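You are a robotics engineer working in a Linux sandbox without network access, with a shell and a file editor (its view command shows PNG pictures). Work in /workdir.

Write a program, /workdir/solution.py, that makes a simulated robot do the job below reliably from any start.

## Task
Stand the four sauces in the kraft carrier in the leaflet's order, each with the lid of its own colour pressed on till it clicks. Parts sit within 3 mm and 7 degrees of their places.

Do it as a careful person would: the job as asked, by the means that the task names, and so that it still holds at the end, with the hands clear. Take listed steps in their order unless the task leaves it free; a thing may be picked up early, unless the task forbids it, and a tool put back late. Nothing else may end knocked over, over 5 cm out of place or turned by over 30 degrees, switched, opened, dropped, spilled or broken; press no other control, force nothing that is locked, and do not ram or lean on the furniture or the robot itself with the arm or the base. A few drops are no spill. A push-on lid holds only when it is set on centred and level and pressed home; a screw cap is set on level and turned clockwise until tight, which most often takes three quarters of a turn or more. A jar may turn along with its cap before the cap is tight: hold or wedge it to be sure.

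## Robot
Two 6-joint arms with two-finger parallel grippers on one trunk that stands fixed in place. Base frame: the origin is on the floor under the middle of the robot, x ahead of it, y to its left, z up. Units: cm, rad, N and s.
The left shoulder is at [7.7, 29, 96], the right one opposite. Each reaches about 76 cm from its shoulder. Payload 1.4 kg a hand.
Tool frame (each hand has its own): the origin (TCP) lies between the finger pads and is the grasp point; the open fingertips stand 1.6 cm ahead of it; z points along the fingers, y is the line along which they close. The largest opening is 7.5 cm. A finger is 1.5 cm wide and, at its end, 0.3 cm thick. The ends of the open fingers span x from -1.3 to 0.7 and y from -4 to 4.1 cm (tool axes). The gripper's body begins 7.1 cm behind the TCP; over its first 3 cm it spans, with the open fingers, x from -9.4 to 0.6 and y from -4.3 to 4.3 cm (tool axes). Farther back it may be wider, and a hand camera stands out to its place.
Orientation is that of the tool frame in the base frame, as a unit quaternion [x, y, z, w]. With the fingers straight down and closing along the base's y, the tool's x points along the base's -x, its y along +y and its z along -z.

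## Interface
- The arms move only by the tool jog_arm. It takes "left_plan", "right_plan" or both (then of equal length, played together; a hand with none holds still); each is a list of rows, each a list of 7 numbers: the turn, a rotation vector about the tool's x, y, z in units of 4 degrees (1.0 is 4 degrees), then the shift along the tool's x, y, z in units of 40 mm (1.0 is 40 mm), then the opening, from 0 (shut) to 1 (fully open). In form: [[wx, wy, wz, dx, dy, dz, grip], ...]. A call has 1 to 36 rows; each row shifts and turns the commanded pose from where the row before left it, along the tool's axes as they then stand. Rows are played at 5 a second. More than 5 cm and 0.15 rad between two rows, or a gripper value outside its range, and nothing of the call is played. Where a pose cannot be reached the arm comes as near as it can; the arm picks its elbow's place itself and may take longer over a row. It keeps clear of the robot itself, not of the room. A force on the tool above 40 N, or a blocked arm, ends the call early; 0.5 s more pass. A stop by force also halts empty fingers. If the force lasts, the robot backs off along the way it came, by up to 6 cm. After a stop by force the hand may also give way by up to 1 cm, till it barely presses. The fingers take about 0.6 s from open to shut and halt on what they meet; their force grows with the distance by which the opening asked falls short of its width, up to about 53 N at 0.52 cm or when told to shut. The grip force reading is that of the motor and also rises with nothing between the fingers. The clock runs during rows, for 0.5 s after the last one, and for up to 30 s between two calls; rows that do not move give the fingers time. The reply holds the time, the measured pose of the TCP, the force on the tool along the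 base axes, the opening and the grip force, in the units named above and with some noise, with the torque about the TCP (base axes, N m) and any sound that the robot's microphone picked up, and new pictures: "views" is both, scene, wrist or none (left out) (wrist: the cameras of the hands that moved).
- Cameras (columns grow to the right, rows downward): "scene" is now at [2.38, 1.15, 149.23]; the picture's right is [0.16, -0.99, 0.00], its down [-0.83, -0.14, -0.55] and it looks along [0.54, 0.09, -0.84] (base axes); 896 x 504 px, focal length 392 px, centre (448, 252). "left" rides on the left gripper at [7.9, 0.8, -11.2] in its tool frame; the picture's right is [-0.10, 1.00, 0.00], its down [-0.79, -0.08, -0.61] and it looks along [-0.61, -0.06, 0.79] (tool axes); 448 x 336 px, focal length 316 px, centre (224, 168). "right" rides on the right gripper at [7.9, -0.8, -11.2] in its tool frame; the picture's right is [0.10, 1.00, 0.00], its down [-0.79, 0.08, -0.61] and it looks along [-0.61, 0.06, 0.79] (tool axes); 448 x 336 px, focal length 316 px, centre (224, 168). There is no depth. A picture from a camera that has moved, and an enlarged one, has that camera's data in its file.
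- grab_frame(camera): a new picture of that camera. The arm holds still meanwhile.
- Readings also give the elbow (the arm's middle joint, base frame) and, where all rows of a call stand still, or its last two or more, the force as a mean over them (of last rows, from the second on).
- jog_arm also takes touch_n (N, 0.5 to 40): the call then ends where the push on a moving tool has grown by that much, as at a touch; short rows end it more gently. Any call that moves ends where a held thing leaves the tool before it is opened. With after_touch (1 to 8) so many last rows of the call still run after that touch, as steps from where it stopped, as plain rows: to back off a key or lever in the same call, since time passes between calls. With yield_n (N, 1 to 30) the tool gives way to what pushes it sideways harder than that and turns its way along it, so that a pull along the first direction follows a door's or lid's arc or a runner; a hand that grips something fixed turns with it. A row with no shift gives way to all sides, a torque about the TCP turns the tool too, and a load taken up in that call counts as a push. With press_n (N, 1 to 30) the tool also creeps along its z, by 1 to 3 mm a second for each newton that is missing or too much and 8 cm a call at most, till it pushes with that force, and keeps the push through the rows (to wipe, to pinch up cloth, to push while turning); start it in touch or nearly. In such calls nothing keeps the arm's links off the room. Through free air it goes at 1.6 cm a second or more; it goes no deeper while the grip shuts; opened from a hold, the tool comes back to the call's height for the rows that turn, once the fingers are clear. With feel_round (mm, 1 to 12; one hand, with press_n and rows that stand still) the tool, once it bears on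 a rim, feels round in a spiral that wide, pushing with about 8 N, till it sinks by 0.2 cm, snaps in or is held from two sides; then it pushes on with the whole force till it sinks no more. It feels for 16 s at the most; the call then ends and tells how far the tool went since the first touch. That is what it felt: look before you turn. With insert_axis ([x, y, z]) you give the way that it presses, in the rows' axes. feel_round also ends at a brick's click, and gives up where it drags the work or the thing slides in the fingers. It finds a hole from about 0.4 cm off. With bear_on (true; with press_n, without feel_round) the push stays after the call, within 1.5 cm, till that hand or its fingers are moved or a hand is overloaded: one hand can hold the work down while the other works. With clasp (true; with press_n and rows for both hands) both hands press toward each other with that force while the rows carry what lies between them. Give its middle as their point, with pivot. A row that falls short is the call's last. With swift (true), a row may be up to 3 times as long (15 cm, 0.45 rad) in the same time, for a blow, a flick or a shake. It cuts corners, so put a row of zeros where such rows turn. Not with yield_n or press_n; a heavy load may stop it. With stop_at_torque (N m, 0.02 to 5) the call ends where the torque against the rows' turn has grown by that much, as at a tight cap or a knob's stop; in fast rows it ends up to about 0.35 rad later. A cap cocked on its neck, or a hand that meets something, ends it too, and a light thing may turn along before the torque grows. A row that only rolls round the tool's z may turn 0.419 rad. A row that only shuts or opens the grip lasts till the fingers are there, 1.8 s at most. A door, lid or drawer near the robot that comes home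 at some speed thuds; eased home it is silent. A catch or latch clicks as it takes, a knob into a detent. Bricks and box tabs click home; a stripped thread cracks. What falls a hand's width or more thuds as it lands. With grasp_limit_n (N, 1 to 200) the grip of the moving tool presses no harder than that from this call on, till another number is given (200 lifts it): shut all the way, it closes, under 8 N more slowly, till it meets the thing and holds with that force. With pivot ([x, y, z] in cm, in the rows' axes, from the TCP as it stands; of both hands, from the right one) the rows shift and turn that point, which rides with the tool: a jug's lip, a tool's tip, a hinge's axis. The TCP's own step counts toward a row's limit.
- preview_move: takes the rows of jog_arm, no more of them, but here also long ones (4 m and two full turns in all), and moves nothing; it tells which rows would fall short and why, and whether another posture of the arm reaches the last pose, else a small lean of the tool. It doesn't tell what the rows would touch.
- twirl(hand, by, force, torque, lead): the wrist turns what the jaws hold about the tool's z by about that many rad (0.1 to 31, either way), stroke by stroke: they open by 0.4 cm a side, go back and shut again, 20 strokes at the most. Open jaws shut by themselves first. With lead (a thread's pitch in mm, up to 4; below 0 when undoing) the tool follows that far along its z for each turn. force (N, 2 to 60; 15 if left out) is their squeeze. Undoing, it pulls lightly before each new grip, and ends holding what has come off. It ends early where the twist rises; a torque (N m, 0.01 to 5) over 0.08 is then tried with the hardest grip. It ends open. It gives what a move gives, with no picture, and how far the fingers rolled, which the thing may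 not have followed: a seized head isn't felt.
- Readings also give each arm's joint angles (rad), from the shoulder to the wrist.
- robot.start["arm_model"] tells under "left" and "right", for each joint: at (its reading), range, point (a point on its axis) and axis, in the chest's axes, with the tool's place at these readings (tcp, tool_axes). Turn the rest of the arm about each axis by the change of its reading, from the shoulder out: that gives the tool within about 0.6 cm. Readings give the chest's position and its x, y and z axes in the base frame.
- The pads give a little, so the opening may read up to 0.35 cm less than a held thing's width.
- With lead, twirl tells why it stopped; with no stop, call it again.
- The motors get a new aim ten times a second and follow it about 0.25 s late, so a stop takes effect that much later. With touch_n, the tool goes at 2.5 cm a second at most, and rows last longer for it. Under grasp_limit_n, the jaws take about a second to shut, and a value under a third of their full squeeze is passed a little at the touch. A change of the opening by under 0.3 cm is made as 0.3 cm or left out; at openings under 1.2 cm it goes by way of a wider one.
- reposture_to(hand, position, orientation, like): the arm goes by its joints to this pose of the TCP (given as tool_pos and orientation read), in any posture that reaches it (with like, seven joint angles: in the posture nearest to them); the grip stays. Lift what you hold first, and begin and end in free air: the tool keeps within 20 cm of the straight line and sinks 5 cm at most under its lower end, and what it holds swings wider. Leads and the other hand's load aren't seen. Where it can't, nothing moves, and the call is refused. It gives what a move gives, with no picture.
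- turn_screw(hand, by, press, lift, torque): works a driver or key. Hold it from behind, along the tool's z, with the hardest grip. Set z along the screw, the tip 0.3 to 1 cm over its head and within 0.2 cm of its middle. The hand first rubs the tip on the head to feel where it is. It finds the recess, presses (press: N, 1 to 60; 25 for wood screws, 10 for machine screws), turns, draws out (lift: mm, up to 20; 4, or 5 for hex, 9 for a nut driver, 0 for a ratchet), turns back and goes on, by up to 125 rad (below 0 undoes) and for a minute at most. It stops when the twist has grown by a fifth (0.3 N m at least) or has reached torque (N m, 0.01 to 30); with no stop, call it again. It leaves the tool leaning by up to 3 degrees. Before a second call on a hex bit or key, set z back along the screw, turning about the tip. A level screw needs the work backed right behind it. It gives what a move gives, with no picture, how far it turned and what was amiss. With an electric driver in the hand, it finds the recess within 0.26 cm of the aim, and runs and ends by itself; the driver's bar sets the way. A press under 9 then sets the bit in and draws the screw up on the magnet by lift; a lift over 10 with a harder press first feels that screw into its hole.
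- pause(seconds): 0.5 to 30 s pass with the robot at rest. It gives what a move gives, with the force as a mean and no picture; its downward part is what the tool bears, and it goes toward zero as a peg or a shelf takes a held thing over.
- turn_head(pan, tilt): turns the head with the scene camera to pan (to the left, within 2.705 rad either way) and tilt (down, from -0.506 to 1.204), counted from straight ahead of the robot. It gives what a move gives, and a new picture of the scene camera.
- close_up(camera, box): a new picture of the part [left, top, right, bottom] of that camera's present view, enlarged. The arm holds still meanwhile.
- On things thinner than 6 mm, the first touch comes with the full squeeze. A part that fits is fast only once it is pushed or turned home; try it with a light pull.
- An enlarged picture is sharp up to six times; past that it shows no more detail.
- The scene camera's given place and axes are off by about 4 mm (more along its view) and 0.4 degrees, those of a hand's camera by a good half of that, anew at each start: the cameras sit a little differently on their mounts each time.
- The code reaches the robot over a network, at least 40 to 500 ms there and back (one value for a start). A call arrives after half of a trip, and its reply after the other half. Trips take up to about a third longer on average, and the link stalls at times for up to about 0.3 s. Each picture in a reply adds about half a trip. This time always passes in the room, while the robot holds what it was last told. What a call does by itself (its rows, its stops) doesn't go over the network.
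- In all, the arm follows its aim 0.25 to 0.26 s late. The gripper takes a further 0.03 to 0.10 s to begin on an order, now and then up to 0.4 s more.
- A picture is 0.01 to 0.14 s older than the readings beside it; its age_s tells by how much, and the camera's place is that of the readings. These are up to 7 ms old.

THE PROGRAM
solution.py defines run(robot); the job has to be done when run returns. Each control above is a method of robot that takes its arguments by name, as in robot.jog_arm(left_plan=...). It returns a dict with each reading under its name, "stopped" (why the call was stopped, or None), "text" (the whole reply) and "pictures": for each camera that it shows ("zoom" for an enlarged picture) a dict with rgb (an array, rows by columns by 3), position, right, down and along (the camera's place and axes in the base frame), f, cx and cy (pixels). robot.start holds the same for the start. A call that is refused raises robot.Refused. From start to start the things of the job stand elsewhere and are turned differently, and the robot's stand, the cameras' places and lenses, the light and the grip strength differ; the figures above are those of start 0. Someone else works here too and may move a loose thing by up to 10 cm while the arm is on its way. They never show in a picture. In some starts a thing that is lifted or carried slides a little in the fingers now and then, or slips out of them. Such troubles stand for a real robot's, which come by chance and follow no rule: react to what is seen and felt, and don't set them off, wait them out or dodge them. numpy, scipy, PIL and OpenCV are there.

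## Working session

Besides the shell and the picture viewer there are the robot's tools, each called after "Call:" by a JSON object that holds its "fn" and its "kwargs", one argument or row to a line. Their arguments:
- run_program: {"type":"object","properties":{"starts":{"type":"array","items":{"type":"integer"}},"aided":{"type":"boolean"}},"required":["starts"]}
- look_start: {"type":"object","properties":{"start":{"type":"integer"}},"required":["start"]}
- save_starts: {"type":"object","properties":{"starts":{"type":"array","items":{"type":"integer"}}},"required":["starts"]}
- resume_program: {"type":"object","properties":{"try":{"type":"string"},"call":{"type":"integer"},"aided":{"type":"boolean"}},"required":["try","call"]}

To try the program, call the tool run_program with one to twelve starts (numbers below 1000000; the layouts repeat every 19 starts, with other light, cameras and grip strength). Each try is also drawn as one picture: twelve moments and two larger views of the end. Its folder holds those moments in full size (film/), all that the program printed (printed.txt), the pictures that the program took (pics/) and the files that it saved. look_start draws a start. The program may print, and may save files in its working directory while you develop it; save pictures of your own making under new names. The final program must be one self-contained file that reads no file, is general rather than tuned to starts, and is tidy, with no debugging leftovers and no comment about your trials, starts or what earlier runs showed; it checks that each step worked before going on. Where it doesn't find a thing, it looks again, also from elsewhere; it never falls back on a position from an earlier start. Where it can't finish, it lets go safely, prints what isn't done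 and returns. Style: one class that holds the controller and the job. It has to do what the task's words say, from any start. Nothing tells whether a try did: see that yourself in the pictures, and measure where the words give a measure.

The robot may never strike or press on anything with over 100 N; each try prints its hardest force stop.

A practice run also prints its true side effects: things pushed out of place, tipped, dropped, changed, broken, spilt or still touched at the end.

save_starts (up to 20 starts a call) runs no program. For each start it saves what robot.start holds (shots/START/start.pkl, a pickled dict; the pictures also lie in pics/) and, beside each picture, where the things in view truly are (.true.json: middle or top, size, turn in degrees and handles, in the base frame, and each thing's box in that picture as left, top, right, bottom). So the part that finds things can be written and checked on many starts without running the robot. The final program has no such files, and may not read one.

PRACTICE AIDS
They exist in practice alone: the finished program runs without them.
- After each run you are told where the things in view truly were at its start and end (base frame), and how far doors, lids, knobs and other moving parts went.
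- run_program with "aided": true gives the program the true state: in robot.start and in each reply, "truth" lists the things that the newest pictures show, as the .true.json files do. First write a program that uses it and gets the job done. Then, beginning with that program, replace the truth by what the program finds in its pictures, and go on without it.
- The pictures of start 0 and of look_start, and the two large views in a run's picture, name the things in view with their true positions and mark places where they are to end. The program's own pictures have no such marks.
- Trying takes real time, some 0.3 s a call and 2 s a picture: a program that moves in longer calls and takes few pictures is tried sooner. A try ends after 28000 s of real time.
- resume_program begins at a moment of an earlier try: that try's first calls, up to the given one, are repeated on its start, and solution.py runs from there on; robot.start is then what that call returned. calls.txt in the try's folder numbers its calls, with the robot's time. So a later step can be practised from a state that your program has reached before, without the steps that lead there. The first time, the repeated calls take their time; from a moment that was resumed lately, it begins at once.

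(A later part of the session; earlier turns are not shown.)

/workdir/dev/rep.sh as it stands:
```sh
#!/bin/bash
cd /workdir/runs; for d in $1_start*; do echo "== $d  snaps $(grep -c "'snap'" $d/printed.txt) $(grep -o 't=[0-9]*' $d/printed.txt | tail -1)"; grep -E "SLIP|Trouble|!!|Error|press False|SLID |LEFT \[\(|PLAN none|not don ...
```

Call:
{"fn": "run_program", "kwargs": {
  "starts": [124,128,125,101,131,108],
  "aided": true
}}

```text
start 124: the program ran to its end; ended at 413 s after 252 calls; force stops 0; side effects: none; picture: runs/026_start124/film.png
truly, at the start (base frame, cm): kraft cup carrier middle [52.9, -7.7, 77.0], turned -1.0 degrees; red chilli sauce portion middle [49.5, 7.4, 78.1], turned 8.0 degrees; yellow mustard sauce portion middle [40.3, 10.3, 78.1], turned -93.0 degrees; green herb sauce portion middle [48.8, 17.8, 78.1], turned -93.0 degrees; black soy sauce portion middle [40.8, 18.3, 78.1], turned -93.0 degrees; red sauce lid middle [53.4, -36.2, 76.9], turned -95.0 degrees; yellow sauce lid middle [44.8, -43.5, 76.9], turned -95.0 degrees; green sauce lid middle [52.8, -44.2, 76.9], turned -95.0 degrees; black sauce lid middle [45.4, -35.5, 76.9], turned -95.0 degrees; scalloped lunch box right front flap middle [32.2, -73.7, 89.9], turned to 82.6 degrees (shut 0.0, open 90.0); scalloped lunch box front wall middle [41.3, -70.2, 91.3], turned to 71.9 degrees (shut 0.0, open 90.0); scalloped lunch box right wall middle [31.4, -77.9, 84.5], turned to 69.4 degrees (shut 0.0, open 90.0); grey lid tray middle [49.1, -39.8, 76.4], turned -95.0 degrees; scalloped lunch box left front flap middle [50.6, -72.9, 90.0], turned to 82.5 degrees (shut 0.0, open 90.0); white cup tray middle [44.6, 14.1, 76.4], turned -93.0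 degrees; scalloped lunch box left wall middle [51.8, -77.1, 84.5], turned to 69.0 degrees (shut 0.0, open 90.0)
truly, at the end (base frame, cm): kraft cup carrier middle [40.3, -8.8, 77.0], turned 43.0 degrees; red chilli sauce portion middle [47.1, -2.5, 78.0], turned -1.0 degrees; yellow mustard sauce portion middle [42.7, -6.7, 78.0], turned -110.0 degrees; green herb sauce portion middle [38.2, -10.9, 78.0], turned -172.0 degrees; black soy sauce portion middle [33.6, -15.2, 78.0], turned -176.0 degrees; red sauce lid middle [47.1, -2.5, 79.4], turned -49.0 degrees; yellow sauce lid middle [42.7, -6.7, 79.4], turned -41.0 degrees; green sauce lid middle [38.2, -10.9, 79.4], turned -43.0 degrees; black sauce lid middle [33.6, -15.2, 79.4], turned -51.0 degrees; scalloped lunch box right front flap middle [32.2, -73.7, 89.9], turned to 82.6 degrees (shut 0.0, open 90.0); scalloped lunch box front wall middle [41.3, -70.2, 91.3], turned to 71.9 degrees (shut 0.0, open 90.0); grey lid tray middle [48.9, -40.5, 76.4], turned -94.0 degrees; scalloped lunch box right wall middle [31.4, -77.9, 84.5], turned to 69.4 degrees (shut 0.0, open 90.0); scalloped lunch box middle [41.5, -75.3, 82.0], turned -178.0 degrees; white cup tray middle [44.6, 14.1, 76.4], turned -93.0 degrees
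truly, parts that move: scalloped lunch box right front flap turns from 0 (shut) to 90 (open) degrees: 82.6 at the start, 82.6 to 82.6 on the way, 82.6 at the end; scalloped lunch box front wall turns from 0 (shut) to 90 (open) degrees: 71.9 at the start, 71.9 to 71.9 on the way, 71.9 at the end; scalloped lunch box right wall turns from 0 (shut) to 90 (open) degrees: 69.4 at the start, 69.4 to 69.4 on the way, 69.4 at the end; scalloped lunch box left front flap turns from 0 (shut) to 90 (open) degrees: 82.5 at the start, 82.5 to 82.5 on the way, 82.5 at the end; scalloped lunch box left wall turns from 0 (shut) to 90 (open) degrees: 69 at the start, 69 to 69 on the way, 69 at the end; box blank right back flap turns from 0 (shut) to 90 (open) degrees: 0 at the start, 0 to 0 on the way, 0 at the end; sixth folded box blank right back flap turns from 0 (shut) to 90 (open) degrees: -0.3 at the start, -0.3 to -0.3 on the way, -0.3 at the end

start 128: the program ran to its end; ended at 418 s after 236 calls; force stops 0; side effects: none; picture: runs/026_start128/film.png
truly, at the start (base frame, cm): kraft cup carrier middle [42.1, 2.8, 77.0], turned 23.0 degrees; red chilli sauce portion middle [42.8, 22.1, 78.1], turned 173.0 degrees; yellow mustard sauce portion middle [34.6, 20.8, 78.1], turned -96.0 degrees; green herb sauce portion middle [43.3, 28.0, 78.1], turned -96.0 degrees; black soy sauce portion middle [35.4, 28.8, 78.1], turned -96.0 degrees; red sauce lid middle [48.7, -25.3, 76.9], turned -92.0 degrees; yellow sauce lid middle [40.4, -33.0, 76.9], turned -92.0 degrees; green sauce lid middle [48.4, -33.3, 76.9], turned -92.0 degrees; black sauce lid middle [40.7, -25.0, 76.9], turned -92.0 degrees; white cup tray middle [39.0, 24.4, 76.4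], turned -96.0 degrees; grey lid tray middle [44.5, -29.2, 76.4], turned -92.0 degrees
truly, at the end (base frame, cm): kraft cup carrier middle [40.9, -2.9, 77.0], turned 22.0 degrees; red chilli sauce portion middle [49.5, 0.5, 78.0], turned -160.0 degrees; yellow mustard sauce portion middle [43.7, -1.8, 78.0], turned -87.0 degrees; green herb sauce portion middle [37.9, -4.1, 78.0], turned -92.0 degrees; black soy sauce portion middle [32.3, -6.3, 78.0], turned -99.0 degrees; red sauce lid middle [49.5, 0.5, 79.4], turned -58.0 degrees; yellow sauce lid middle [43.7, -1.8, 79.4], turned -41.0 degrees; green sauce lid middle [37.9, -4.1, 79.4], turned -43.0 degrees; black sauce lid middle [32.3, -6.3, 79.4], turned -55.0 degrees; scalloped lunch box front wall middle [36.3, -60.2, 91.3], turned to 71.9 degrees (shut 0.0, open 90.0); scalloped lunch box right front flap middle [27.2, -63.7, 89.9], turned to 82.6 degrees (shut 0.0, open 90.0); scalloped lunch box right wall middle [26.5, -67.9, 84.5], turned to 69.4 degrees (shut 0.0, open 90.0); white cup tray middle [39.0, 24.4, 76.4], turned -96.0 degrees; grey lid tray middle [44.7, -28.7, 76.4], turned -93.0 degrees; scalloped lunch box left wall middle [46.8, -67.1, 84.5], turned to 69.0 degrees (shut 0.0, open 90.0); rubber stamp middle [60.5, -54.5, 79.9], turned -82.0 degrees
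truly, parts that move: scalloped lunch box front wall turns from 0 (shut) to 90 (open) degrees: 71.9 at the start, 71.9 to 71.9 on the way, 71.9 at the end; scalloped lunch box right front flap turns from 0 (shut) to 90 (open) degrees: 82.6 at the start, 82.6 to 82.6 on the way, 82.6 at the end; scalloped lunch box right wall turns from 0 (shut) to 90 (open) degrees: 69.4 at the start, 69.4 to 69.4 on the way, 69.4 at the end; scalloped lunch box left wall turns from 0 (shut) to 90 (open) degrees: 69 at the start, 69 to 69 on the way, 69 at the end; box blank right back flap turns from 0 (shut) to 90 (open) degrees: 0 at the start, 0 to 0 on the way, 0 at the end

start 125: the program ran to its end; ended at 621 s after 287 calls; force stops 0; side effects: none; picture: runs/026_start125/film.png
truly, at the start (base frame, cm): kraft cup carrier middle [42.5, -0.1, 77.0], turned -9.0 degrees; red chilli sauce portion middle [43.9, 14.1, 78.1], turned -85.0 degrees; yellow mustard sauce portion middle [36.0, 13.5, 78.1], turned -85.0 degrees; green herb sauce portion middle [45.4, 22.9, 78.1], turned 33.0 degrees; black soy sauce portion middle [35.3, 21.4, 78.1], turned -85.0 degrees; red sauce lid middle [50.5, -32.2, 76.9], turned -90.0 degrees; yellow sauce lid middle [42.4, -40.1, 76.9], turned -90.0 degrees; green sauce lid middle [50.4, -40.2, 76.9], turned -90.0 degrees; black sauce lid middle [42.5, -32.1, 76.9], turned -90.0 degrees; scalloped lunch box front wall middle [36.3, -65.2, 91.3], turned to 71.9 degrees (shut 0.0, open 90.0); scalloped lunch box right front flap middle [27.2, -68.7, 89.9], turned to 82.6 degrees (shut 0.0, open 90.0); scalloped lunch box right wall middle [26.5, -72.9, 84.5], turned to 69.4 degrees (shut 0.0, open 90.0);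 scalloped lunch box left front flap middle [45.6, -67.9, 90.0], turned to 82.5 degrees (shut 0.0, open 90.0); grey lid tray middle [46.4, -36.2, 76.4], turned -90.0 degrees; scalloped lunch box left wall middle [46.8, -72.1, 84.5], turned to 69.0 degrees (shut 0.0, open 90.0); white cup tray middle [39.6, 17.8, 76.4], turned -85.0 degrees
truly, at the end (base frame, cm): kraft cup carrier middle [42.3, 0.1, 77.0], turned -9.0 degrees; green herb sauce portion middle [45.4, -0.4, 78.0], turned 7.0 degrees; black soy sauce portion middle [51.5, -1.3, 78.0], turned -55.0 degrees; red sauce lid middle [33.1, 1.7, 79.4], turned -64.0 degrees; yellow sauce lid middle [39.2, 0.6, 79.4], turned -44.0 degrees; green sauce lid middle [45.4, -0.4, 79.4], turned -53.0 degrees; black sauce lid middle [51.5, -1.3, 79.4], turned -53.0 degrees; scalloped lunch box front wall middle [36.3, -65.2, 91.3], turned to 71.9 degrees (shut 0.0, open 90.0); scalloped lunch box right front flap middle [27.2, -68.7, 89.9], turned to 82.6 degrees (shut 0.0, open 90.0); grey lid tray middle [46.8, -36.0, 76.4], turned -90.0 degrees; scalloped lunch box right wall middle [26.5, -72.9, 84.5], turned to 69.4 degrees (shut 0.0, open 90.0); white cup tray middle [39.6, 17.8, 76.4], turned -85.0 degrees; rubber stamp middle [60.5, -59.5, 79.9], turned -82.0 degrees
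truly, parts that move: scalloped lunch box front wall turns from 0 (shut) to 90 (open) degrees: 71.9 at the start, 71.9 to 71.9 on the way, 71.9 at the end; scalloped lunch box right front flap turns from 0 (shut) to 90 (open) degrees: 82.6 at the start, 82.6 to 82.6 on the way, 82.6 at the end; scalloped lunch box right wall turns from 0 (shut) to 90 (open) degrees: 69.4 at the start, 69.4 to 69.4 on the way, 69.4 at the end; scalloped lunch box left front flap turns from 0 (shut) to 90 (open) degrees: 82.5 at the start, 82.5 to 82.5 on the way, 82.5 at the end; scalloped lunch box left wall turns from 0 (shut) to 90 (open) degrees: 69 at the start, 69 to 69 on the way, 69 at the end; box blank right back flap turns from 0 (shut) to 90 (open) degrees: 0 at the start, 0 to 0 on the way, 0 at the end; order box back wall turns from 0 (shut) to 90 (open) degrees: 90.7 at the start, 90.7 to 90.7 on the way, 90.7 at the end

start 101: the program ran to its end; ended at 540 s after 308 calls; force stops 0; side effects: none; picture: runs/026_start101/film.png
truly, at the start (base frame, cm): kraft cup carrier middle [46.6, -6.6, 77.0], turned 161.0 degrees; red chilli sauce portion middle [48.8, 14.0, 78.1], turned -90.0 degrees; yellow mustard sauce portion middle [40.8, 14.0, 78.1], turned -90.0 degrees; green herb sauce portion middle [51.3, 23.9, 78.1], turned 102.0 degrees; black soy sauce portion middle [40.8, 22.0, 78.1], turned -90.0 degrees; red sauce lid middle [55.3, -31.9, 76.9], turned -99.0 degrees; yellow sauce lid middle [46.2, -38.6, 76.9], turned -99.0 degrees; green sauce lid middle [54.1, -39.8, 76.9], turned -99.0 degrees; black sauce lid middle [47.4, -30.7, 76.9], turned -99.0 degrees; scalloped lunch box right front flap middle [32.2, -68.7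, 89.9], turned to 82.6 degrees (shut 0.0, open 90.0); scalloped lunch box front wall middle [41.3, -65.2, 91.3], turned to 71.9 degrees (shut 0.0, open 90.0); scalloped lunch box right wall middle [31.5, -72.9, 84.5], turned to 69.4 degrees (shut 0.0, open 90.0); scalloped lunch box left front flap middle [50.6, -67.9, 90.0], turned to 82.5 degrees (shut 0.0, open 90.0); white cup tray middle [44.8, 18.0, 76.4], turned -90.0 degrees; grey lid tray middle [50.7, -35.3, 76.4], turned -99.0 degrees; scalloped lunch box left wall middle [51.8, -72.1, 84.5], turned to 69.0 degrees (shut 0.0, open 90.0)
truly, at the end (base frame, cm): kraft cup carrier middle [39.5, -6.4, 77.0], turned -140.0 degrees; red chilli sauce portion middle [46.6, -0.5, 78.0], turned -108.0 degrees; yellow mustard sauce portion middle [41.9, -4.5, 78.0], turned -64.0 degrees; green herb sauce portion middle [37.1, -8.5, 78.0], turned 14.0 degrees; black soy sauce portion middle [32.3, -12.4, 78.0], turned 177.0 degrees; red sauce lid middle [46.6, -0.5, 79.4], turned -60.0 degrees; yellow sauce lid middle [41.9, -4.5, 79.4], turned -51.0 degrees; green sauce lid middle [37.1, -8.5, 79.4], turned -45.0 degrees; black sauce lid middle [32.3, -12.4, 79.4], turned -65.0 degrees; scalloped lunch box right front flap middle [32.2, -68.7, 89.9], turned to 82.6 degrees (shut 0.0, open 90.0); scalloped lunch box front wall middle [41.3, -65.2, 91.3], turned to 71.9 degrees (shut 0.0, open 90.0); scalloped lunch box right wall middle [31.5, -72.9, 84.5], turned to 69.4 degrees (shut 0.0, open 90.0); grey lid tray middle [51.3, -33.6, 76.4], turned -98.0 degrees; scalloped lunch box middle [41.5, -70.3, 82.0], turned -178.0 degrees; white cup tray middle [44.8, 18.0, 76.4], turned -90.0 degrees; scalloped lunch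 box left wall middle [51.8, -72.1, 84.5], turned to 69.0 degrees (shut 0.0, open 90.0)
truly, parts that move: scalloped lunch box right front flap turns from 0 (shut) to 90 (open) degrees: 82.6 at the start, 82.6 to 82.6 on the way, 82.6 at the end; scalloped lunch box front wall turns from 0 (shut) to 90 (open) degrees: 71.9 at the start, 71.9 to 71.9 on the way, 71.9 at the end; scalloped lunch box right wall turns from 0 (shut) to 90 (open) degrees: 69.4 at the start, 69.4 to 69.4 on the way, 69.4 at the end; scalloped lunch box left front flap turns from 0 (shut) to 90 (open) degrees: 82.5 at the start, 82.5 to 82.5 on the way, 82.5 at the end; scalloped lunch box left wall turns from 0 (shut) to 90 (open) degrees: 69 at the start, 69 to 69 on the way, 69 at the end; box blank right back flap turns from 0 (shut) to 90 (open) degrees: 0 at the start, 0 to 0 on the way, 0 at the end

start 131: the program ran to its end; ended at 427 s after 248 calls; force stops 0; side effects: none; picture: runs/026_start131/film.png
truly, at the start (base frame, cm): kraft cup carrier middle [52.3, -7.2, 77.0], turned 153.0 degrees; red chilli sauce portion middle [47.7, 8.1, 78.1], turned -156.0 degrees; yellow mustard sauce portion middle [40.5, 9.9, 78.1], turned -93.0 degrees; green herb sauce portion middle [49.0, 17.4, 78.1], turned -93.0 degrees; black soy sauce portion middle [41.0, 17.9, 78.1], turned -93.0 degrees; red sauce lid middle [55.5, -37.7, 76.9], turned -84.0 degrees; yellow sauce lid middle [48.4, -46.5, 76.9], turned -84.0 degrees; green sauce lid middle [56.3, -45.6, 76.9], turned -84.0 degrees; black sauce lid middle [47.5, -38.5, 76.9], turned -84.0 degrees; scalloped lunch box front wall middle [41.3, -70.2, 91.3], turned to 71.9 degrees (shut 0.0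, open 90.0); scalloped lunch box left front flap middle [50.6, -72.9, 90.0], turned to 82.5 degrees (shut 0.0, open 90.0); grey lid tray middle [51.9, -42.1, 76.4], turned -84.0 degrees; white cup tray middle [44.7, 13.7, 76.4], turned -93.0 degrees; scalloped lunch box left wall middle [51.8, -77.1, 84.5], turned to 69.0 degrees (shut 0.0, open 90.0); sixth folded box blank right back flap middle [55.4, 66.1, 77.2], turned to -0.3 degrees (shut 0.0, open 90.0); seventh folded box blank right back flap middle [55.6, 68.3, 77.6], turned to -0.1 degrees (shut 0.0, open 90.0)
truly, at the end (base frame, cm): kraft cup carrier middle [40.9, -7.4, 77.0], turned -156.0 degrees; red chilli sauce portion middle [49.3, -3.6, 78.0], turned -167.0 degrees; yellow mustard sauce portion middle [43.6, -6.1, 78.0], turned -114.0 degrees; green herb sauce portion middle [38.0, -8.6, 78.0], turned -85.0 degrees; black soy sauce portion middle [32.3, -11.2, 78.0], turned -86.0 degrees; red sauce lid middle [49.3, -3.6, 79.4], turned -45.0 degrees; yellow sauce lid middle [43.6, -6.1, 79.4], turned -32.0 degrees; green sauce lid middle [38.0, -8.6, 79.4], turned -34.0 degrees; black sauce lid middle [32.3, -11.2, 79.4], turned -40.0 degrees; scalloped lunch box right front flap middle [32.2, -73.7, 89.9], turned to 82.6 degrees (shut 0.0, open 90.0); scalloped lunch box front wall middle [41.3, -70.2, 91.3], turned to 71.9 degrees (shut 0.0, open 90.0); grey lid tray middle [52.2, -41.8, 76.4], turned -84.0 degrees; scalloped lunch box right wall middle [31.4, -77.9, 84.5], turned to 69.4 degrees (shut 0.0, open 90.0); scalloped lunch box middle [41.5, -75.3, 82.0], turned -178.0 degrees; white cup tray middle [44.7, 13.7, 76.4], turned -93.0 degrees; sixth folded box blank right back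 flap middle [55.4, 66.1, 77.2], turned to -0.3 degrees (shut 0.0, open 90.0)
truly, parts that move: scalloped lunch box front wall turns from 0 (shut) to 90 (open) degrees: 71.9 at the start, 71.9 to 71.9 on the way, 71.9 at the end; scalloped lunch box left front flap turns from 0 (shut) to 90 (open) degrees: 82.5 at the start, 82.5 to 82.5 on the way, 82.5 at the end; scalloped lunch box left wall turns from 0 (shut) to 90 (open) degrees: 69 at the start, 69 to 69 on the way, 69 at the end; sixth folded box blank right back flap turns from 0 (shut) to 90 (open) degrees: -0.3 at the start, -0.3 to -0.3 on the way, -0.3 at the end; seventh folded box blank right back flap turns from 0 (shut) to 90 (open) degrees: -0.1 at the start, -0.1 to -0.1 on the way, -0.1 at the end; scalloped lunch box right front flap turns from 0 (shut) to 90 (open) degrees: 82.6 at the start, 82.6 to 82.6 on the way, 82.6 at the end; scalloped lunch box right wall turns from 0 (shut) to 90 (open) degrees: 69.4 at the start, 69.4 to 69.4 on the way, 69.4 at the end; box blank right back flap turns from 0 (shut) to 90 (open) degrees: 0 at the start, 0 to 0 on the way, 0 at the end

start 108: the program ran to its end; ended at 425 s after 264 calls; force stops 0; side effects: none; picture: runs/026_start108/film.png
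truly, at the start (base frame, cm): kraft cup carrier middle [55.7, -0.8, 77.0], turned 148.0 degrees; red chilli sauce portion middle [54.5, 18.1, 78.1], turned 25.0 degrees; yellow mustard sauce portion middle [43.9, 17.5, 78.1], turned -80.0 degrees; green herb sauce portion middle [50.5, 26.7, 78.1], turned -80.0 degrees; black soy sauce portion middle [42.6, 25.3, 78.1], turned -80.0 degrees; red sauce lid middle [58.5, -27.5, 76.9], turned -81.0 degrees; yellow sauce lid middle [51.8, -36.6, 76.9], turned -81.0 degrees; green sauce lid middle [59.7, -35.4, 76.9], turned -81.0 degrees; black sauce lid middle [50.6, -28.7, 76.9], turned -81.0 degrees; scalloped lunch box right front flap middle [37.2, -63.7, 89.9], turned to 82.6 degrees (shut 0.0, open 90.0); scalloped lunch box front wall middle [46.3, -60.2, 91.3], turned to 71.9 degrees (shut 0.0, open 90.0); scalloped lunch box right wall middle [36.5, -67.9, 84.5], turned to 69.4 degrees (shut 0.0, open 90.0); scalloped lunch box left front flap middle [55.6, -63.0, 90.0], turned to 82.5 degrees (shut 0.0, open 90.0); white cup tray middle [47.2, 22.1, 76.4], turned -80.0 degrees; scalloped lunch box left wall middle [56.8, -67.1, 84.5], turned to 69.0 degrees (shut 0.0, open 90.0); grey lid tray middle [55.1, -32.0, 76.4], turned -81.0 degrees
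truly, at the end (base frame, cm): kraft cup carrier middle [39.8, 3.1, 77.0], turned 149.0 degrees; green herb sauce portion middle [42.4, 1.5, 78.0], turned -109.0 degrees; black soy sauce portion middle [47.8, -1.5, 78.0], turned -107.0 degrees; red sauce lid middle [31.7, 8.0, 79.4], turned 18.0 degrees; yellow sauce lid middle [37.1, 4.6, 79.4], turned -69.0 degrees; green sauce lid middle [42.4, 1.5, 79.4], turned -66.0 degrees; black sauce lid middle [47.8, -1.5, 79.4], turned -78.0 degrees; scalloped lunch box right front flap middle [37.2, -63.7, 89.9], turned to 82.6 degrees (shut 0.0, open 90.0); scalloped lunch box front wall middle [46.3, -60.2, 91.3], turned to 71.9 degrees (shut 0.0, open 90.0); scalloped lunch box right wall middle [36.5, -67.9, 84.5], turned to 69.4 degrees (shut 0.0, open 90.0); scalloped lunch box middle [46.5, -65.3, 82.0], turned -178.0 degrees; scalloped lunch box left front flap middle [55.6, -63.0, 90.0], turned to 82.5 degrees (shut 0.0, open 90.0); white cup tray middle [47.2, 22.1, 76.4], turned -80.0 degrees; grey lid tray middle [55.4, -31.1, 76.4], turned -81.0 degrees; scalloped lunch box left wall middle [56.8, -67.1, 84.5], turned to 69.0 degrees (shut 0.0, open 90.0)
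truly, parts that move: scalloped lunch box right front flap turns from 0 (shut) to 90 (open) degrees: 82.6 at the start, 82.6 to 82.6 on the way, 82.6 at the end; scalloped lunch box front wall turns from 0 (shut) to 90 (open) degrees: 71.9 at the start, 71.9 to 71.9 on the way, 71.9 at the end; scalloped lunch box right wall turns from 0 (shut) to 90 (open) degrees: 69.4 at the start, 69.4 to 69.4 on the way, 69.4 at the end; scalloped lunch box left front flap turns from 0 (shut) to 90 (open) degrees: 82.5 at the start, 82.5 to 82.5 on the way, 82.5 at the end; scalloped lunch box left wall turns from 0 (shut) to 90 (open) degrees: 69 at the start, 69 to 69 on the way, 69 at the end; box blank right back flap turns from 0 (shut) to 90 (open) degrees: 0 at the start, 0 to 0 on the way, 0 at the end
```

```bash
cd /workdir; dev/rep.sh 026; cd runs; for d in 026_start*; do echo == $d; grep -E "SLIDE|SURVEY|centre|grip .* 0 10|Trouble" $d/printed.txt | cut -c1-200 | head -16; done
```

```text
== 026_start101  snaps 4 t=539
   press False [(1, 1, 13), (-1, 0, 15), (-1, 1, 16), (-1, -1, 18), (-1, 0, 20), (-2, -1, 23), (-1, -1, 25), (-2, -1, 26), (1, 0, 28), (0, 0, 31), (1, -2, 33), (-2, -3, 8
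   SLID [-0.25  0.   -0.02] [ -0.39 -17.55   0.15]
   SLID [-0.05  0.    0.14] [ 0.12  0.53 -0.  ]
   press False [(0, -1, 12), (0, -2, 13), (0, -1, 17), (-1, -1, 18), (1, 0, 21), (2, 0, 22), (0, -1, 24), (0, -2, 27), (-1, -1, 28), (1, -1, 31), (0, -2, 34), (-1, -2, 11
   SLID [-0.13  0.   -0.21] [ -0.3  -15.63   0.11]
== 026_start108  snaps 4 t=424
   SLID [ 0.09  0.02 -0.17] [ 1.39  1.05 -0.15]
== 026_start124  snaps 4 t=412
   SLID [-0.19 -0.08 -0.21] [ 0.28 -0.48 -0.1 ]
   SLID [-0.12 -0.04  0.16] [-0.06  0.08  0.02]
   SLID [-0.42  0.03  0.58] [ 0.43 -1.14 -0.37]
== 026_start125  snaps 4 t=620
Trouble: the black cup is not as it was taken
Trouble: the black cup is not as it was taken
== 026_start128  snaps 4 t=417
   SLID [0.13 0.   0.21] [ 0.84 -3.11 -0.2 ]
== 026_start131  snaps 4 t=426
Trouble: the carrier has been moved
== 026_start101
SURVEY c9 t=5 [47.58 -7.03 78.  ] -19  ['bc', 'bl', 'gc', 'gl', 'rc', 'rl', 'yc', 'yl']
SLIDE 0.3s 64.34552624715116 ('right', array([-0.  , -0.38,  0.76]), 2.1, array([41.58, -5.53, 78.  ]), 41, np.float64(52.42689051353626))
   grip right 0 10 -> 2.24 8.5
SURVEY c27 t=46 [40.51 -7.54 78.  ] -139  ['bc', 'bl', 'gc', 'gl', 'rc', 'rl', 'yc', 'yl']
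   grip left 0 10 -> 4.35 7.6
   centre left [-0.18 -0.08  0.49]
SURVEY c52 t=91 [40.46 -7.47 78.  ] -139 0:rc(0.04,-0.07) ['bc', 'bl', 'gc', 'gl', 'rl', 'yc', 'yl']
   grip left 0 10 -> 4.36 7.0
SURVEY c78 t=137 [40.48 -7.46 78.  ] -139 0:rc(0.05,-0.07) 1:yc(-0.06,-0.03) ['bc', 'bl', 'gc', 'gl', 'rl', 'yl']
   grip left 0 10 -> 4.29 12.8
   centre left [-0.43 -0.01  0.6 ]
SURVEY c100 t=179 [40.48 -7.42 78.  ] -139 0:rc(0.05,-0.07) 1:yc(-0.06,-0.02) 2:gc(-0.06,-0.06) ['bc', 'bl', 'gl', 'rl', 'yl']
   grip left 0 10 -> 4.26 11.5
   centre left [-0.42 -0.    0.57]
SURVEY c125 t=229 [40.48 -7.37 78.  ] -139 0:rc(0.06,-0.07) 1:yc(-0.06,-0.02) 2:gc(-0.06,-0.06) 3:bc(-0.02,0.01) ['bl', 'gl', 'rl', 'yl']
   centre right [0.45 0.09 1.98]
== 026_start108
SURVEY c9 t=5 [55.67 -0.8  78.  ] -32  ['bc', 'bl', 'gc', 'gl', 'rc', 'rl', 'yc', 'yl']
SLIDE 0.5s 67.72478848795849 ('left', array([-9.68, -2.67,  0.76]), 1.25, array([39.17,  2.2 , 78.  ]), -32, np.float64(52.727816394612695))
   grip left 0 10 -> 1.22 9.8
SURVEY c28 t=42 [39.84  3.   78.  ] -31  ['bc', 'bl', 'gc', 'gl', 'rc', 'rl', 'yc', 'yl']
   grip left 0 10 -> 4.37 7.6
   centre left [-0.25  0.19  0.55]
SURVEY c53 t=82 [39.79  3.02 78.  ] -31 0:rc(-0.12,-0.00) ['bc', 'bl', 'gc', 'gl', 'rl', 'yc', 'yl']
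   grip left 0 10 -> 4.33 7.6
   centre left [-0.13  0.01  0.58]
SURVEY c77 t=120 [39.77  3.03 78.  ] -31 0:rc(-0.12,0.00) 1:yc(-0.06,-0.03) ['bc', 'bl', 'gc', 'gl', 'rl', 'yl']
   grip left 0 10 -> 4.37 7.0
   centre left [-0.18 -0.01  0.59]
SURVEY c103 t=161 [39.78  3.03 78.  ] -31 0:rc(-0.13,0.00) 1:yc(-0.06,-0.02) 2:gc(-0.08,-0.10) ['bc', 'bl', 'gl', 'rl', 'yl']
   grip left 0 10 -> 4.37 8.3
   centre left [-0.28  0.    0.39]
SURVEY c127 t=201 [39.78  3.03 78.  ] -31 0:rc(-0.13,0.01) 1:yc(-0.07,-0.02) 2:gc(-0.08,-0.09) 3:bc(-0.08,0.06) ['bl', 'gl', 'rl', 'yl']
== 026_start124
SURVEY c7 t=5 [52.86 -7.84 78.  ] 179  ['bc', 'bl', 'gc', 'gl', 'rc', 'rl', 'yc', 'yl']
SLIDE 0.8s 67.75703482376012 ('right', array([3.48, 2.67, 0.76]), 1.25, array([40.86, -9.34, 78.  ]), -136, np.float64(53.83536892277866))
   grip right 0 10 -> 1.19 13.7
SURVEY c23 t=38 [40.4  -9.46 78.  ] -135  ['bc', 'bl', 'gc', 'gl', 'rc', 'rl', 'yc', 'yl']
   grip left 0 10 -> 4.36 7.4
SURVEY c46 t=77 [40.41 -9.48 78.  ] -135 0:rc(0.07,0.02) ['bc', 'bl', 'gc', 'gl', 'rl', 'yc', 'yl']
   grip right 0 10 -> 4.32 10.6
SURVEY c71 t=119 [40.36 -9.21 78.  ] -135 0:rc(0.07,0.01) 1:yc(-0.02,0.05) ['bc', 'bl', 'gc', 'gl', 'rl', 'yl']
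   grip left 0 10 -> 4.32 8.2
   centre left [-0.31 -0.12  0.58]
SURVEY c96 t=161 [40.12 -9.   78.  ] -136 0:rc(0.06,0.03) 1:yc(-0.02,0.04) 2:gc(-0.03,0.07) ['bc', 'bl', 'gl', 'rl', 'yl']
   grip left 0 10 -> 4.32 11.1
SURVEY c123 t=208 [40.13 -9.   78.  ] -136 0:rc(0.06,0.03) 1:yc(-0.02,0.04) 2:gc(-0.02,0.07) 3:bc(-0.01,0.00) ['bl', 'gl', 'rl', 'yl']
   centre right [ 0.26 -0.04  1.64]
SURVEY c153 t=256 [40.18 -9.04 78.  ] -137 0:rl(0.04,0.06) 1:yc(-0.02,0.02) 2:gc(-0.03,0.06) 3:bc(-0.01,0.00) ['bl', 'gl', 'yl']
   centre right [-0.06 -0.01  1.72]
== 026_start125
SURVEY c8 t=6 [41.57 -0.07 78.  ] -9  ['bc', 'bl', 'gc', 'gl', 'rc', 'rl', 'yc', 'yl']
   grip left 0 10 -> 4.28 10.6
SURVEY c32 t=58 [41.47  0.02 78.  ] -9 0:rc(-0.04,0.04) ['bc', 'bl', 'gc', 'gl', 'rl', 'yc', 'yl']
   grip left 0 10 -> 4.26 12.0
SURVEY c58 t=113 [41.45  0.05 78.  ] -9 0:rc(-0.03,0.04) 1:yc(-0.06,0.01) ['bc', 'bl', 'gc', 'gl', 'rl', 'yl']
   grip left 0 10 -> 4.37 6.9
   centre left [-0.21  0.24  0.29]
SURVEY c84 t=171 [41.27  0.07 78.  ] -9 0:rc(-0.03,0.04) 1:yc(-0.06,0.01) 2:gc(-0.03,-0.11) ['bc', 'bl', 'gl', 'rl', 'yl']
   grip left 0 10 -> 4.33 8.6
Trouble: the black cup is not as it was taken
SURVEY c108 t=227 [41.27 -0.21 78.  ] -9 0:rc(-0.02,0.05) 1:yc(-0.06,0.02) 2:gc(-0.03,-0.09) ['bc', 'bl', 'gl', 'rl', 'yl']
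   grip left 0 10 -> 4.3 10.4
   centre left [-0.6  -0.02  0.54]
Trouble: the black cup is not as it was taken
SURVEY c132 t=282 [41.37  0.32 78.  ] -9 0:rc(-0.03,0.04) 1:yc(-0.07,0.02) 2:gc(-0.04,-0.10) ['bc', 'bl', 'gl', 'rl', 'yl']
   grip left 0 10 -> 4.27 10.4
== 026_start128
SURVEY c7 t=8 [41.49  3.14 78.  ] -157  ['bc', 'bl', 'gc', 'gl', 'rc', 'rl', 'yc', 'yl']
SLIDE 0.2s 57.398747017927434 ('left', array([-0.  , -0.38,  0.76]), 2.1, array([39.99, -2.86, 78.  ]), -157, np.float64(52.57421679169139))
   grip left 0 10 -> 2.01 13.6
SURVEY c22 t=42 [40.46 -2.73 78.  ] -157  ['bc', 'bl', 'gc', 'gl', 'rc', 'rl', 'yc', 'yl']
   grip left 0 10 -> 4.28 7.9
   centre left [-0.42  0.4   0.52]
SURVEY c47 t=87 [40.41 -2.69 78.  ] -157 0:rc(0.04,0.07) ['bc', 'bl', 'gc', 'gl', 'rl', 'yc', 'yl']
   grip left 0 10 -> 4.28 10.1
   centre left [-0.32  0.    0.47]
SURVEY c71 t=130 [40.37 -2.67 78.  ] -157 0:rc(0.03,0.07) 1:yc(0.11,-0.03) ['bc', 'bl', 'gc', 'gl', 'rl', 'yl']
   grip left 0 10 -> 4.35 6.6
   centre left [-0.34  0.    0.56]
SURVEY c95 t=172 [40.26 -2.53 78.  ] -158 0:rc(0.03,0.07) 1:yc(0.11,-0.03) 2:gc(0.07,-0.07) ['bc', 'bl', 'gl', 'rl', 'yl']
   grip left 0 10 -> 4.39 7.3
   centre left [-0.51 -0.    0.48]
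SURVEY c117 t=213 [40.25 -2.51 78.  ] -158 0:rc(0.03,0.07) 1:yc(0.12,-0.03) 2:gc(0.07,-0.07) 3:bc(-0.00,-0.11) ['bl', 'gl', 'rl', 'yl']
== 026_start131
SURVEY c7 t=5 [51.97 -7.55 78.  ] -28  ['bc', 'bl', 'gc', 'gl', 'rc', 'rl', 'yc', 'yl']
SLIDE 0.3s 68.4817799051045 ('right', array([-3.48, -2.67,  0.76]), 1.25, array([39.97, -7.55, 78.  ]), 32, np.float64(52.99216222141374))
Trouble: the carrier has been moved
SURVEY c14 t=21 [46.08 -7.18 78.  ] -27  ['bc', 'bl', 'gc', 'gl', 'rc', 'rl', 'yc', 'yl']
SLIDE 0.3s 63.6756562455082 ('right', array([-3.48, -2.67,  0.76]), 1.25, array([40.08, -7.18, 78.  ]), 33, np.float64(52.82738489438101))
   grip right 0 10 -> 1.71 9.5
SURVEY c31 t=55 [40.13 -7.52 78.  ] -156  ['bc', 'bl', 'gc', 'gl', 'rc', 'rl', 'yc', 'yl']
   grip left 0 10 -> 4.32 10.9
SURVEY c56 t=98 [40.14 -7.54 78.  ] -156 0:rc(0.02,0.10) ['bc', 'bl', 'gc', 'gl', 'rl', 'yc', 'yl']
   grip right 0 10 -> 4.35 7.5
SURVEY c78 t=137 [40.42 -7.74 78.  ] -156 0:rc(0.02,0.09) 1:yc(0.06,-0.08) ['bc', 'bl', 'gc', 'gl', 'rl', 'yl']
   grip left 0 10 -> 4.31 9.6
   centre left [-0.25 -0.03  0.54]
SURVEY c105 t=184 [40.4  -7.73 78.  ] -156 0:rc(0.02,0.08) 1:yc(0.06,-0.08) 2:gc(0.04,-0.11) ['bc', 'bl', 'gl', 'rl', 'yl']
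   grip left 0 10 -> 4.33 9.2
   centre left [-0.35  0.01  0.4 ]
```

```bash
cd /workdir/runs; grep -v "drive" 026_start125/printed.txt | sed -n '/SURVEY c84/,/SURVEY c15/p' | cut -c1-200 | head -90
```

```text
SURVEY c84 t=171 [41.27  0.07 78.  ] -9 0:rc(-0.03,0.04) 1:yc(-0.06,0.01) 2:gc(-0.03,-0.11) ['bc', 'bl', 'gl', 'rl', 'yl']
   TRUE carrier [42.2, 0.0, 77.0] -9.0 0 red_cup -0.02,0.04,z78.0 t0 | yellow_cup -0.04,0.01,z78.0 t0 | green_cup -0.04,-0.12,z78.0 t0
PLAN cup left lean 25 [-15, 0] [34.41 21.56 79.97] [50.46 -1.4  79.7 ]
 [130] sight_thing c86 share 0.56 seen 1.00 dp [ 0.51 -0.03 -0.19] dw [-1.19  4.63 -0.  ]
 [131] sight_thing c88 share 0.40 seen 1.00 dp [-0.18 -0.21 -0.04] dw [-0.12 -0.22  0.  ]
   nudge 1 [0.07 0.19 2.57] -> [0.06 0.07 2.59]
 [132] sight_thing c91 share 0.47 seen 1.00 dp [ 0.01  0.07 -0.  ] dw [ 0.07 -0.27 -0.  ]
   grip left 0 10 -> 4.33 8.6
 [133] ~sight_held c93 share 0.26 seen 1.00 dp [ 0.04 -0.04  0.09] dw [-0.45 -0.84 -0.  ]
 [139] ~sight_held c96 share 0.33 seen 1.00 dp [ 0.07 -0.    0.09] dw [-0.46 -0.4   0.  ]
 [145] ~sight_carrier c96 share 0.49 seen 0.26 dp [0.46 0.27 0.18] dw [-0.09 -0.56  1.44]
 [146] sight_carrier c96 share 0.57 seen 0.26 dp [ 0.82 -0.26 -0.59] dw [-2.21 -2.82  3.4 ]
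 [147] ~sight_carrier c96 share 0.00 seen 0.07 dp [0. 0. 0.] dw [ 0. -0. -0.]
 [148] ~sight_carrier c96 share 0.29 seen 0.36 dp [-0.25  0.18  0.44] dw [ 3.21  0.48 -0.66]
   off [-0.64 -0.49  5.67] lean 2.7 F [-10.3, 8.3, -2.0]
 [149] ~sight_held c98 share 0.14 seen 1.00 dp [ 0.   -0.01  0.02] dw [-0.11  0.02 -0.  ]
Trouble: the black cup is not as it was taken
   grip left 5.63 None -> 5.63 0.0
 [155] find_carrier c106 share 0.76 seen 1.00 dp [ 0.22 -0.29 -0.42] dw [-0.03  0.04 -0.06]
SURVEY c108 t=227 [41.27 -0.21 78.  ] -9 0:rc(-0.02,0.05) 1:yc(-0.06,0.02) 2:gc(-0.03,-0.09) ['bc', 'bl', 'gl', 'rl', 'yl']
   TRUE carrier [42.2, 0.0, 77.0] -9.0 0 red_cup -0.02,0.04,z78.0 t0 | yellow_cup -0.04,0.01,z78.0 t0 | green_cup -0.04,-0.12,z78.0 t0
PLAN cup left lean 25 [0, 0] [34.47 21.52 79.88] [50.45 -1.69 79.7 ]
 [166] sight_thing c110 share 0.92 seen 1.00 dp [ 0.75  0.13 -0.61] dw [-1.01  4.8  -0.  ]
 [167] sight_thing c112 share 0.72 seen 1.00 dp [-0.22 -0.13  0.32] dw [-0.55 -0.01  0.  ]
   nudge 1 [0.21 0.12 2.26] -> [0.15 0.   2.29]
 [168] sight_thing c115 share 0.72 seen 1.00 dp [0.02 0.   0.03] dw [-0.02 -0.18 -0.  ]
   grip left 0 10 -> 4.3 10.4
 [169] ~sight_held c117 share 0.62 seen 1.00 dp [ 0.1  -0.07  0.14] dw [-0.01 -0.78  0.  ]
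   centre left [-0.6  -0.02  0.54]
 [175] ~sight_held c120 share 0.36 seen 1.00 dp [ 0.01  0.02 -0.01] dw [ 0.32 -0.76  0.  ]
 [181] ~sight_carrier c120 share 0.55 seen 0.26 dp [0.25 0.44 0.15] dw [-0.   -1.07  1.76]
 [182] sight_carrier c120 share 0.55 seen 0.25 dp [ 0.57 -0.11 -0.53] dw [-1.9  -2.95  4.19]
 [183] ~sight_carrier c120 share 0.22 seen 0.06 dp [ 0.    0.03 -0.02] dw [ 0.   -0.06 -0.15]
 [184] ~sight_carrier c120 share 0.23 seen 0.35 dp [-0.15  0.15  0.28] dw [ 1.45 -0.45 -0.99]
   off [-0.54 -0.98  5.56] lean 2.8 F [-11.6, 8.2, -1.9]
 [185] ~sight_held c122 share 0.29 seen 1.00 dp [-0.02 -0.01  0.02] dw [ 0.19 -0.09  0.  ]
Trouble: the black cup is not as it was taken
   grip left 5.6 None -> 5.6 0.1
 [191] find_carrier c130 share 0.72 seen 1.00 dp [ 0.27  0.54 -0.31] dw [ 0.    0.01 -0.  ]
SURVEY c132 t=282 [41.37  0.32 78.  ] -9 0:rc(-0.03,0.04) 1:yc(-0.07,0.02) 2:gc(-0.04,-0.10) ['bc', 'bl', 'gl', 'rl', 'yl']
   TRUE carrier [42.2, 0.0, 77.0] -9.0 0 red_cup -0.02,0.04,z78.0 t0 | yellow_cup -0.04,0.01,z78.0 t0 | green_cup -0.04,-0.12,z78.0 t0
PLAN cup left lean 25 [30, 30] [34.21 22.37 79.9 ] [50.55 -1.16 79.7 ]
 [202] sight_thing c134 share 0.92 seen 1.00 dp [ 0.94 -0.17 -0.62] dw [-1.88  4.57 -0.  ]
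 [203] sight_thing c136 share 0.89 seen 1.00 dp [-0.37 -0.15  0.23] dw [-0.25  0.1  -0.  ]
   nudge 1 [0.62 0.11 2.49] -> [0.08 0.02 2.43]
 [204] sight_thing c139 share 0.93 seen 1.00 dp [0.02 0.03 0.03] dw [-0.   -0.27 -0.  ]
   grip left 0 10 -> 4.27 10.4
 [205] ~sight_held c141 share 0.90 seen 1.00 dp [0.1  0.04 0.06] dw [-0.04 -0.83 -0.  ]
   centre left [-0.36  0.01  0.52]
 [206] ~sight_held c144 share 0.86 seen 1.00 dp [ 0.08 -0.01 -0.05] dw [-0.12  0.02  0.  ]
 [207] ~sight_carrier c144 share 0.04 seen 0.22 dp [0.12 0.06 0.11] dw [-0.   -0.23  0.7 ]
 [208] sight_carrier c144 share 0.68 seen 0.22 dp [0.55 0.26 0.21] dw [-0.99 -0.58  2.21]
 [209] ~sight_carrier c144 share 0.00 seen 0.00 dp [0. 0. 0.] dw [0. 0. 0.]
 [210] ~sight_carrier c144 share 0.28 seen 0.24 dp [ 0.   -0.02  0.08] dw [0.13 1.03 0.22]
   off [-0.45 -1.07  5.64] lean 0.5 F [-6.5, 5.2, -0.3]
 [211] ~sight_held c146 share 0.97 seen 1.00 dp [ 0.03 -0.   -0.02] dw [ 0.08 -0.29 -0.  ]
 [212] ~sight_carrier c146 share 0.81 seen 0.23 dp [-0.18 -0.04 -0.15] dw [ 0.01 -0.43  0.27]
   off [-0.08 -0.07  1.96] lean 0.8 F [12.0, -9.4, -0.5]
   nudge 6 [-0.08 -0.07  1.96] -> [-0.02  0.06  2.1 ]
 [213] ~sight_held c154 share 0.89 seen 1.00 dp [ 0.01  0.   -0.  ] dw [-0.02 -0.09 -0.  ]
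 [214] ~sight_carrier c154 share 0.89 seen 0.15 dp [-0.1  -0.01 -0.06] dw [ 0.08 -0.01 -0.12]
   off [ 0.25 -0.03  0.09] lean 0.5 F [6.8, -4.0, -1.5]
   grip left 5.569999999999999 None -> 5.57 0.1
 [215] find_carrier c160 share 0.75 seen 1.00 dp [ 0.05 -0.25 -0.33] dw [ 0.01  0.03 -0.01]
SURVEY c161 t=348 [41.24  0.06 78.  ] -9 0:rc(-0.02,0.04) 1:yc(-0.06,0.01) 2:gc(-0.04,-0.10) 3:bc(0.00,-0.05) ['bl', 'gl', 'rl', 'yl']
   TRUE carrier [42.2, 0.0, 77.0] -9.0 0 red_cup -0.12,0.03,z78.0 t0 | yellow_cup -0.14,-0.01,z78.0 t0 | green_cup -0.04,-0.12,z78.0 t0 | black_cup 0.02,-0.04,z78.0 t0
PLAN lid right lean 10 [0, -30] [ 49.39 -32.24  76.34] [32.05  1.58 78.9 ]
 [224] sight_thing c163 share 0.65 seen 1.00 dp [ 1.44 -0.26 -0.9 ] dw [-1.55 -1.87  0.  ]
 [225] sight_thing c165 share 0.81 seen 1.00 dp [0.18 0.09 0.2 ] dw [-0.65  0.33 -0.  ]
   nudge 1 [-0.17 -0.19  2.36] -> [-0.    0.05  2.23]
 [226] sight_thing c168 share 0.83 seen 1.00 dp [ 0.   -0.01  0.  ] dw [-0.51  0.35 -0.  ]
   grip right 0 28 -> 4.91 28.8
 [227] ~sight_held c170 share 0.87 seen 1.00 dp [-0.07 -0.01 -0.  ] dw [0.14 0.15 0.  ]
   centre right [ 0.28 -0.02  2.38]
 [228] ~sight_held c173 share 0.81 seen 1.00 dp [-0.02 -0.02  0.01] dw [-0.21  0.68 -0.  ]
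 [229] ~sight_carrier c173 share 0.84 seen 0.32 dp [0.03 0.48 0.15] dw [0.41 0.37 2.4 ]
 [230] sight_carrier c173 share 0.86 seen 0.32 dp [0.   0.47 0.15] dw [0.75 0.65 2.46]
 [231] ~sight_carrier c173 share 0.74 seen 0.35 dp [0.02 0.01 0.01] dw [-0.4   0.31  0.09]
 [232] ~sight_carrier c173 share 0.81 seen 0.20 dp [-0.11  0.06 -0.03] dw [-1.49  0.36  0.07]
   off [-0.26 -0.17  4.82] lean 1.6 F [-5.1, -7.5, 0.1]
 [233] ~sight_held c175 share 0.65 seen 1.00 dp [-0.   -0.01  0.02] dw [ 0.4  -0.06  0.  ]
 [239] ~sight_carrier c175 share 0.82 seen 0.31 dp [-0.01  0.09  0.14] dw [ 0.35 -0.05  0.03]
   off [ 0.07 -0.19  1.32] lean 0.2 F [-0.2, 1.0, 1.5]
   nudge 3 [ 0.07 -0.19  1.32] -> [-0.03 -0.02  1.12]
 [240] ~sight_held c180 share 0.70 seen 1.00 dp [ 0.01 -0.01  0.01] dw [0.31 0.42 0.  ]
 [241] ~sight_carrier c180 share 0.84 seen 0.33 dp [ 0.01 -0.04 -0.02] dw [ 0.14 -0.05 -0.06]
   off [-0.05  0.07  0.19] lean 0.4 F [0.7, -0.4, 2.8]
  !! 185 jog_arm None {'heard': 'snap'}
   press True [(-1, -2, 6), (0, 0, 10), (0, -1, 12), (-1, -1, 15), (1, 0, 18), (-2, -2, 6)]
   grip right 6.21 None -> 6.22 0.0
```

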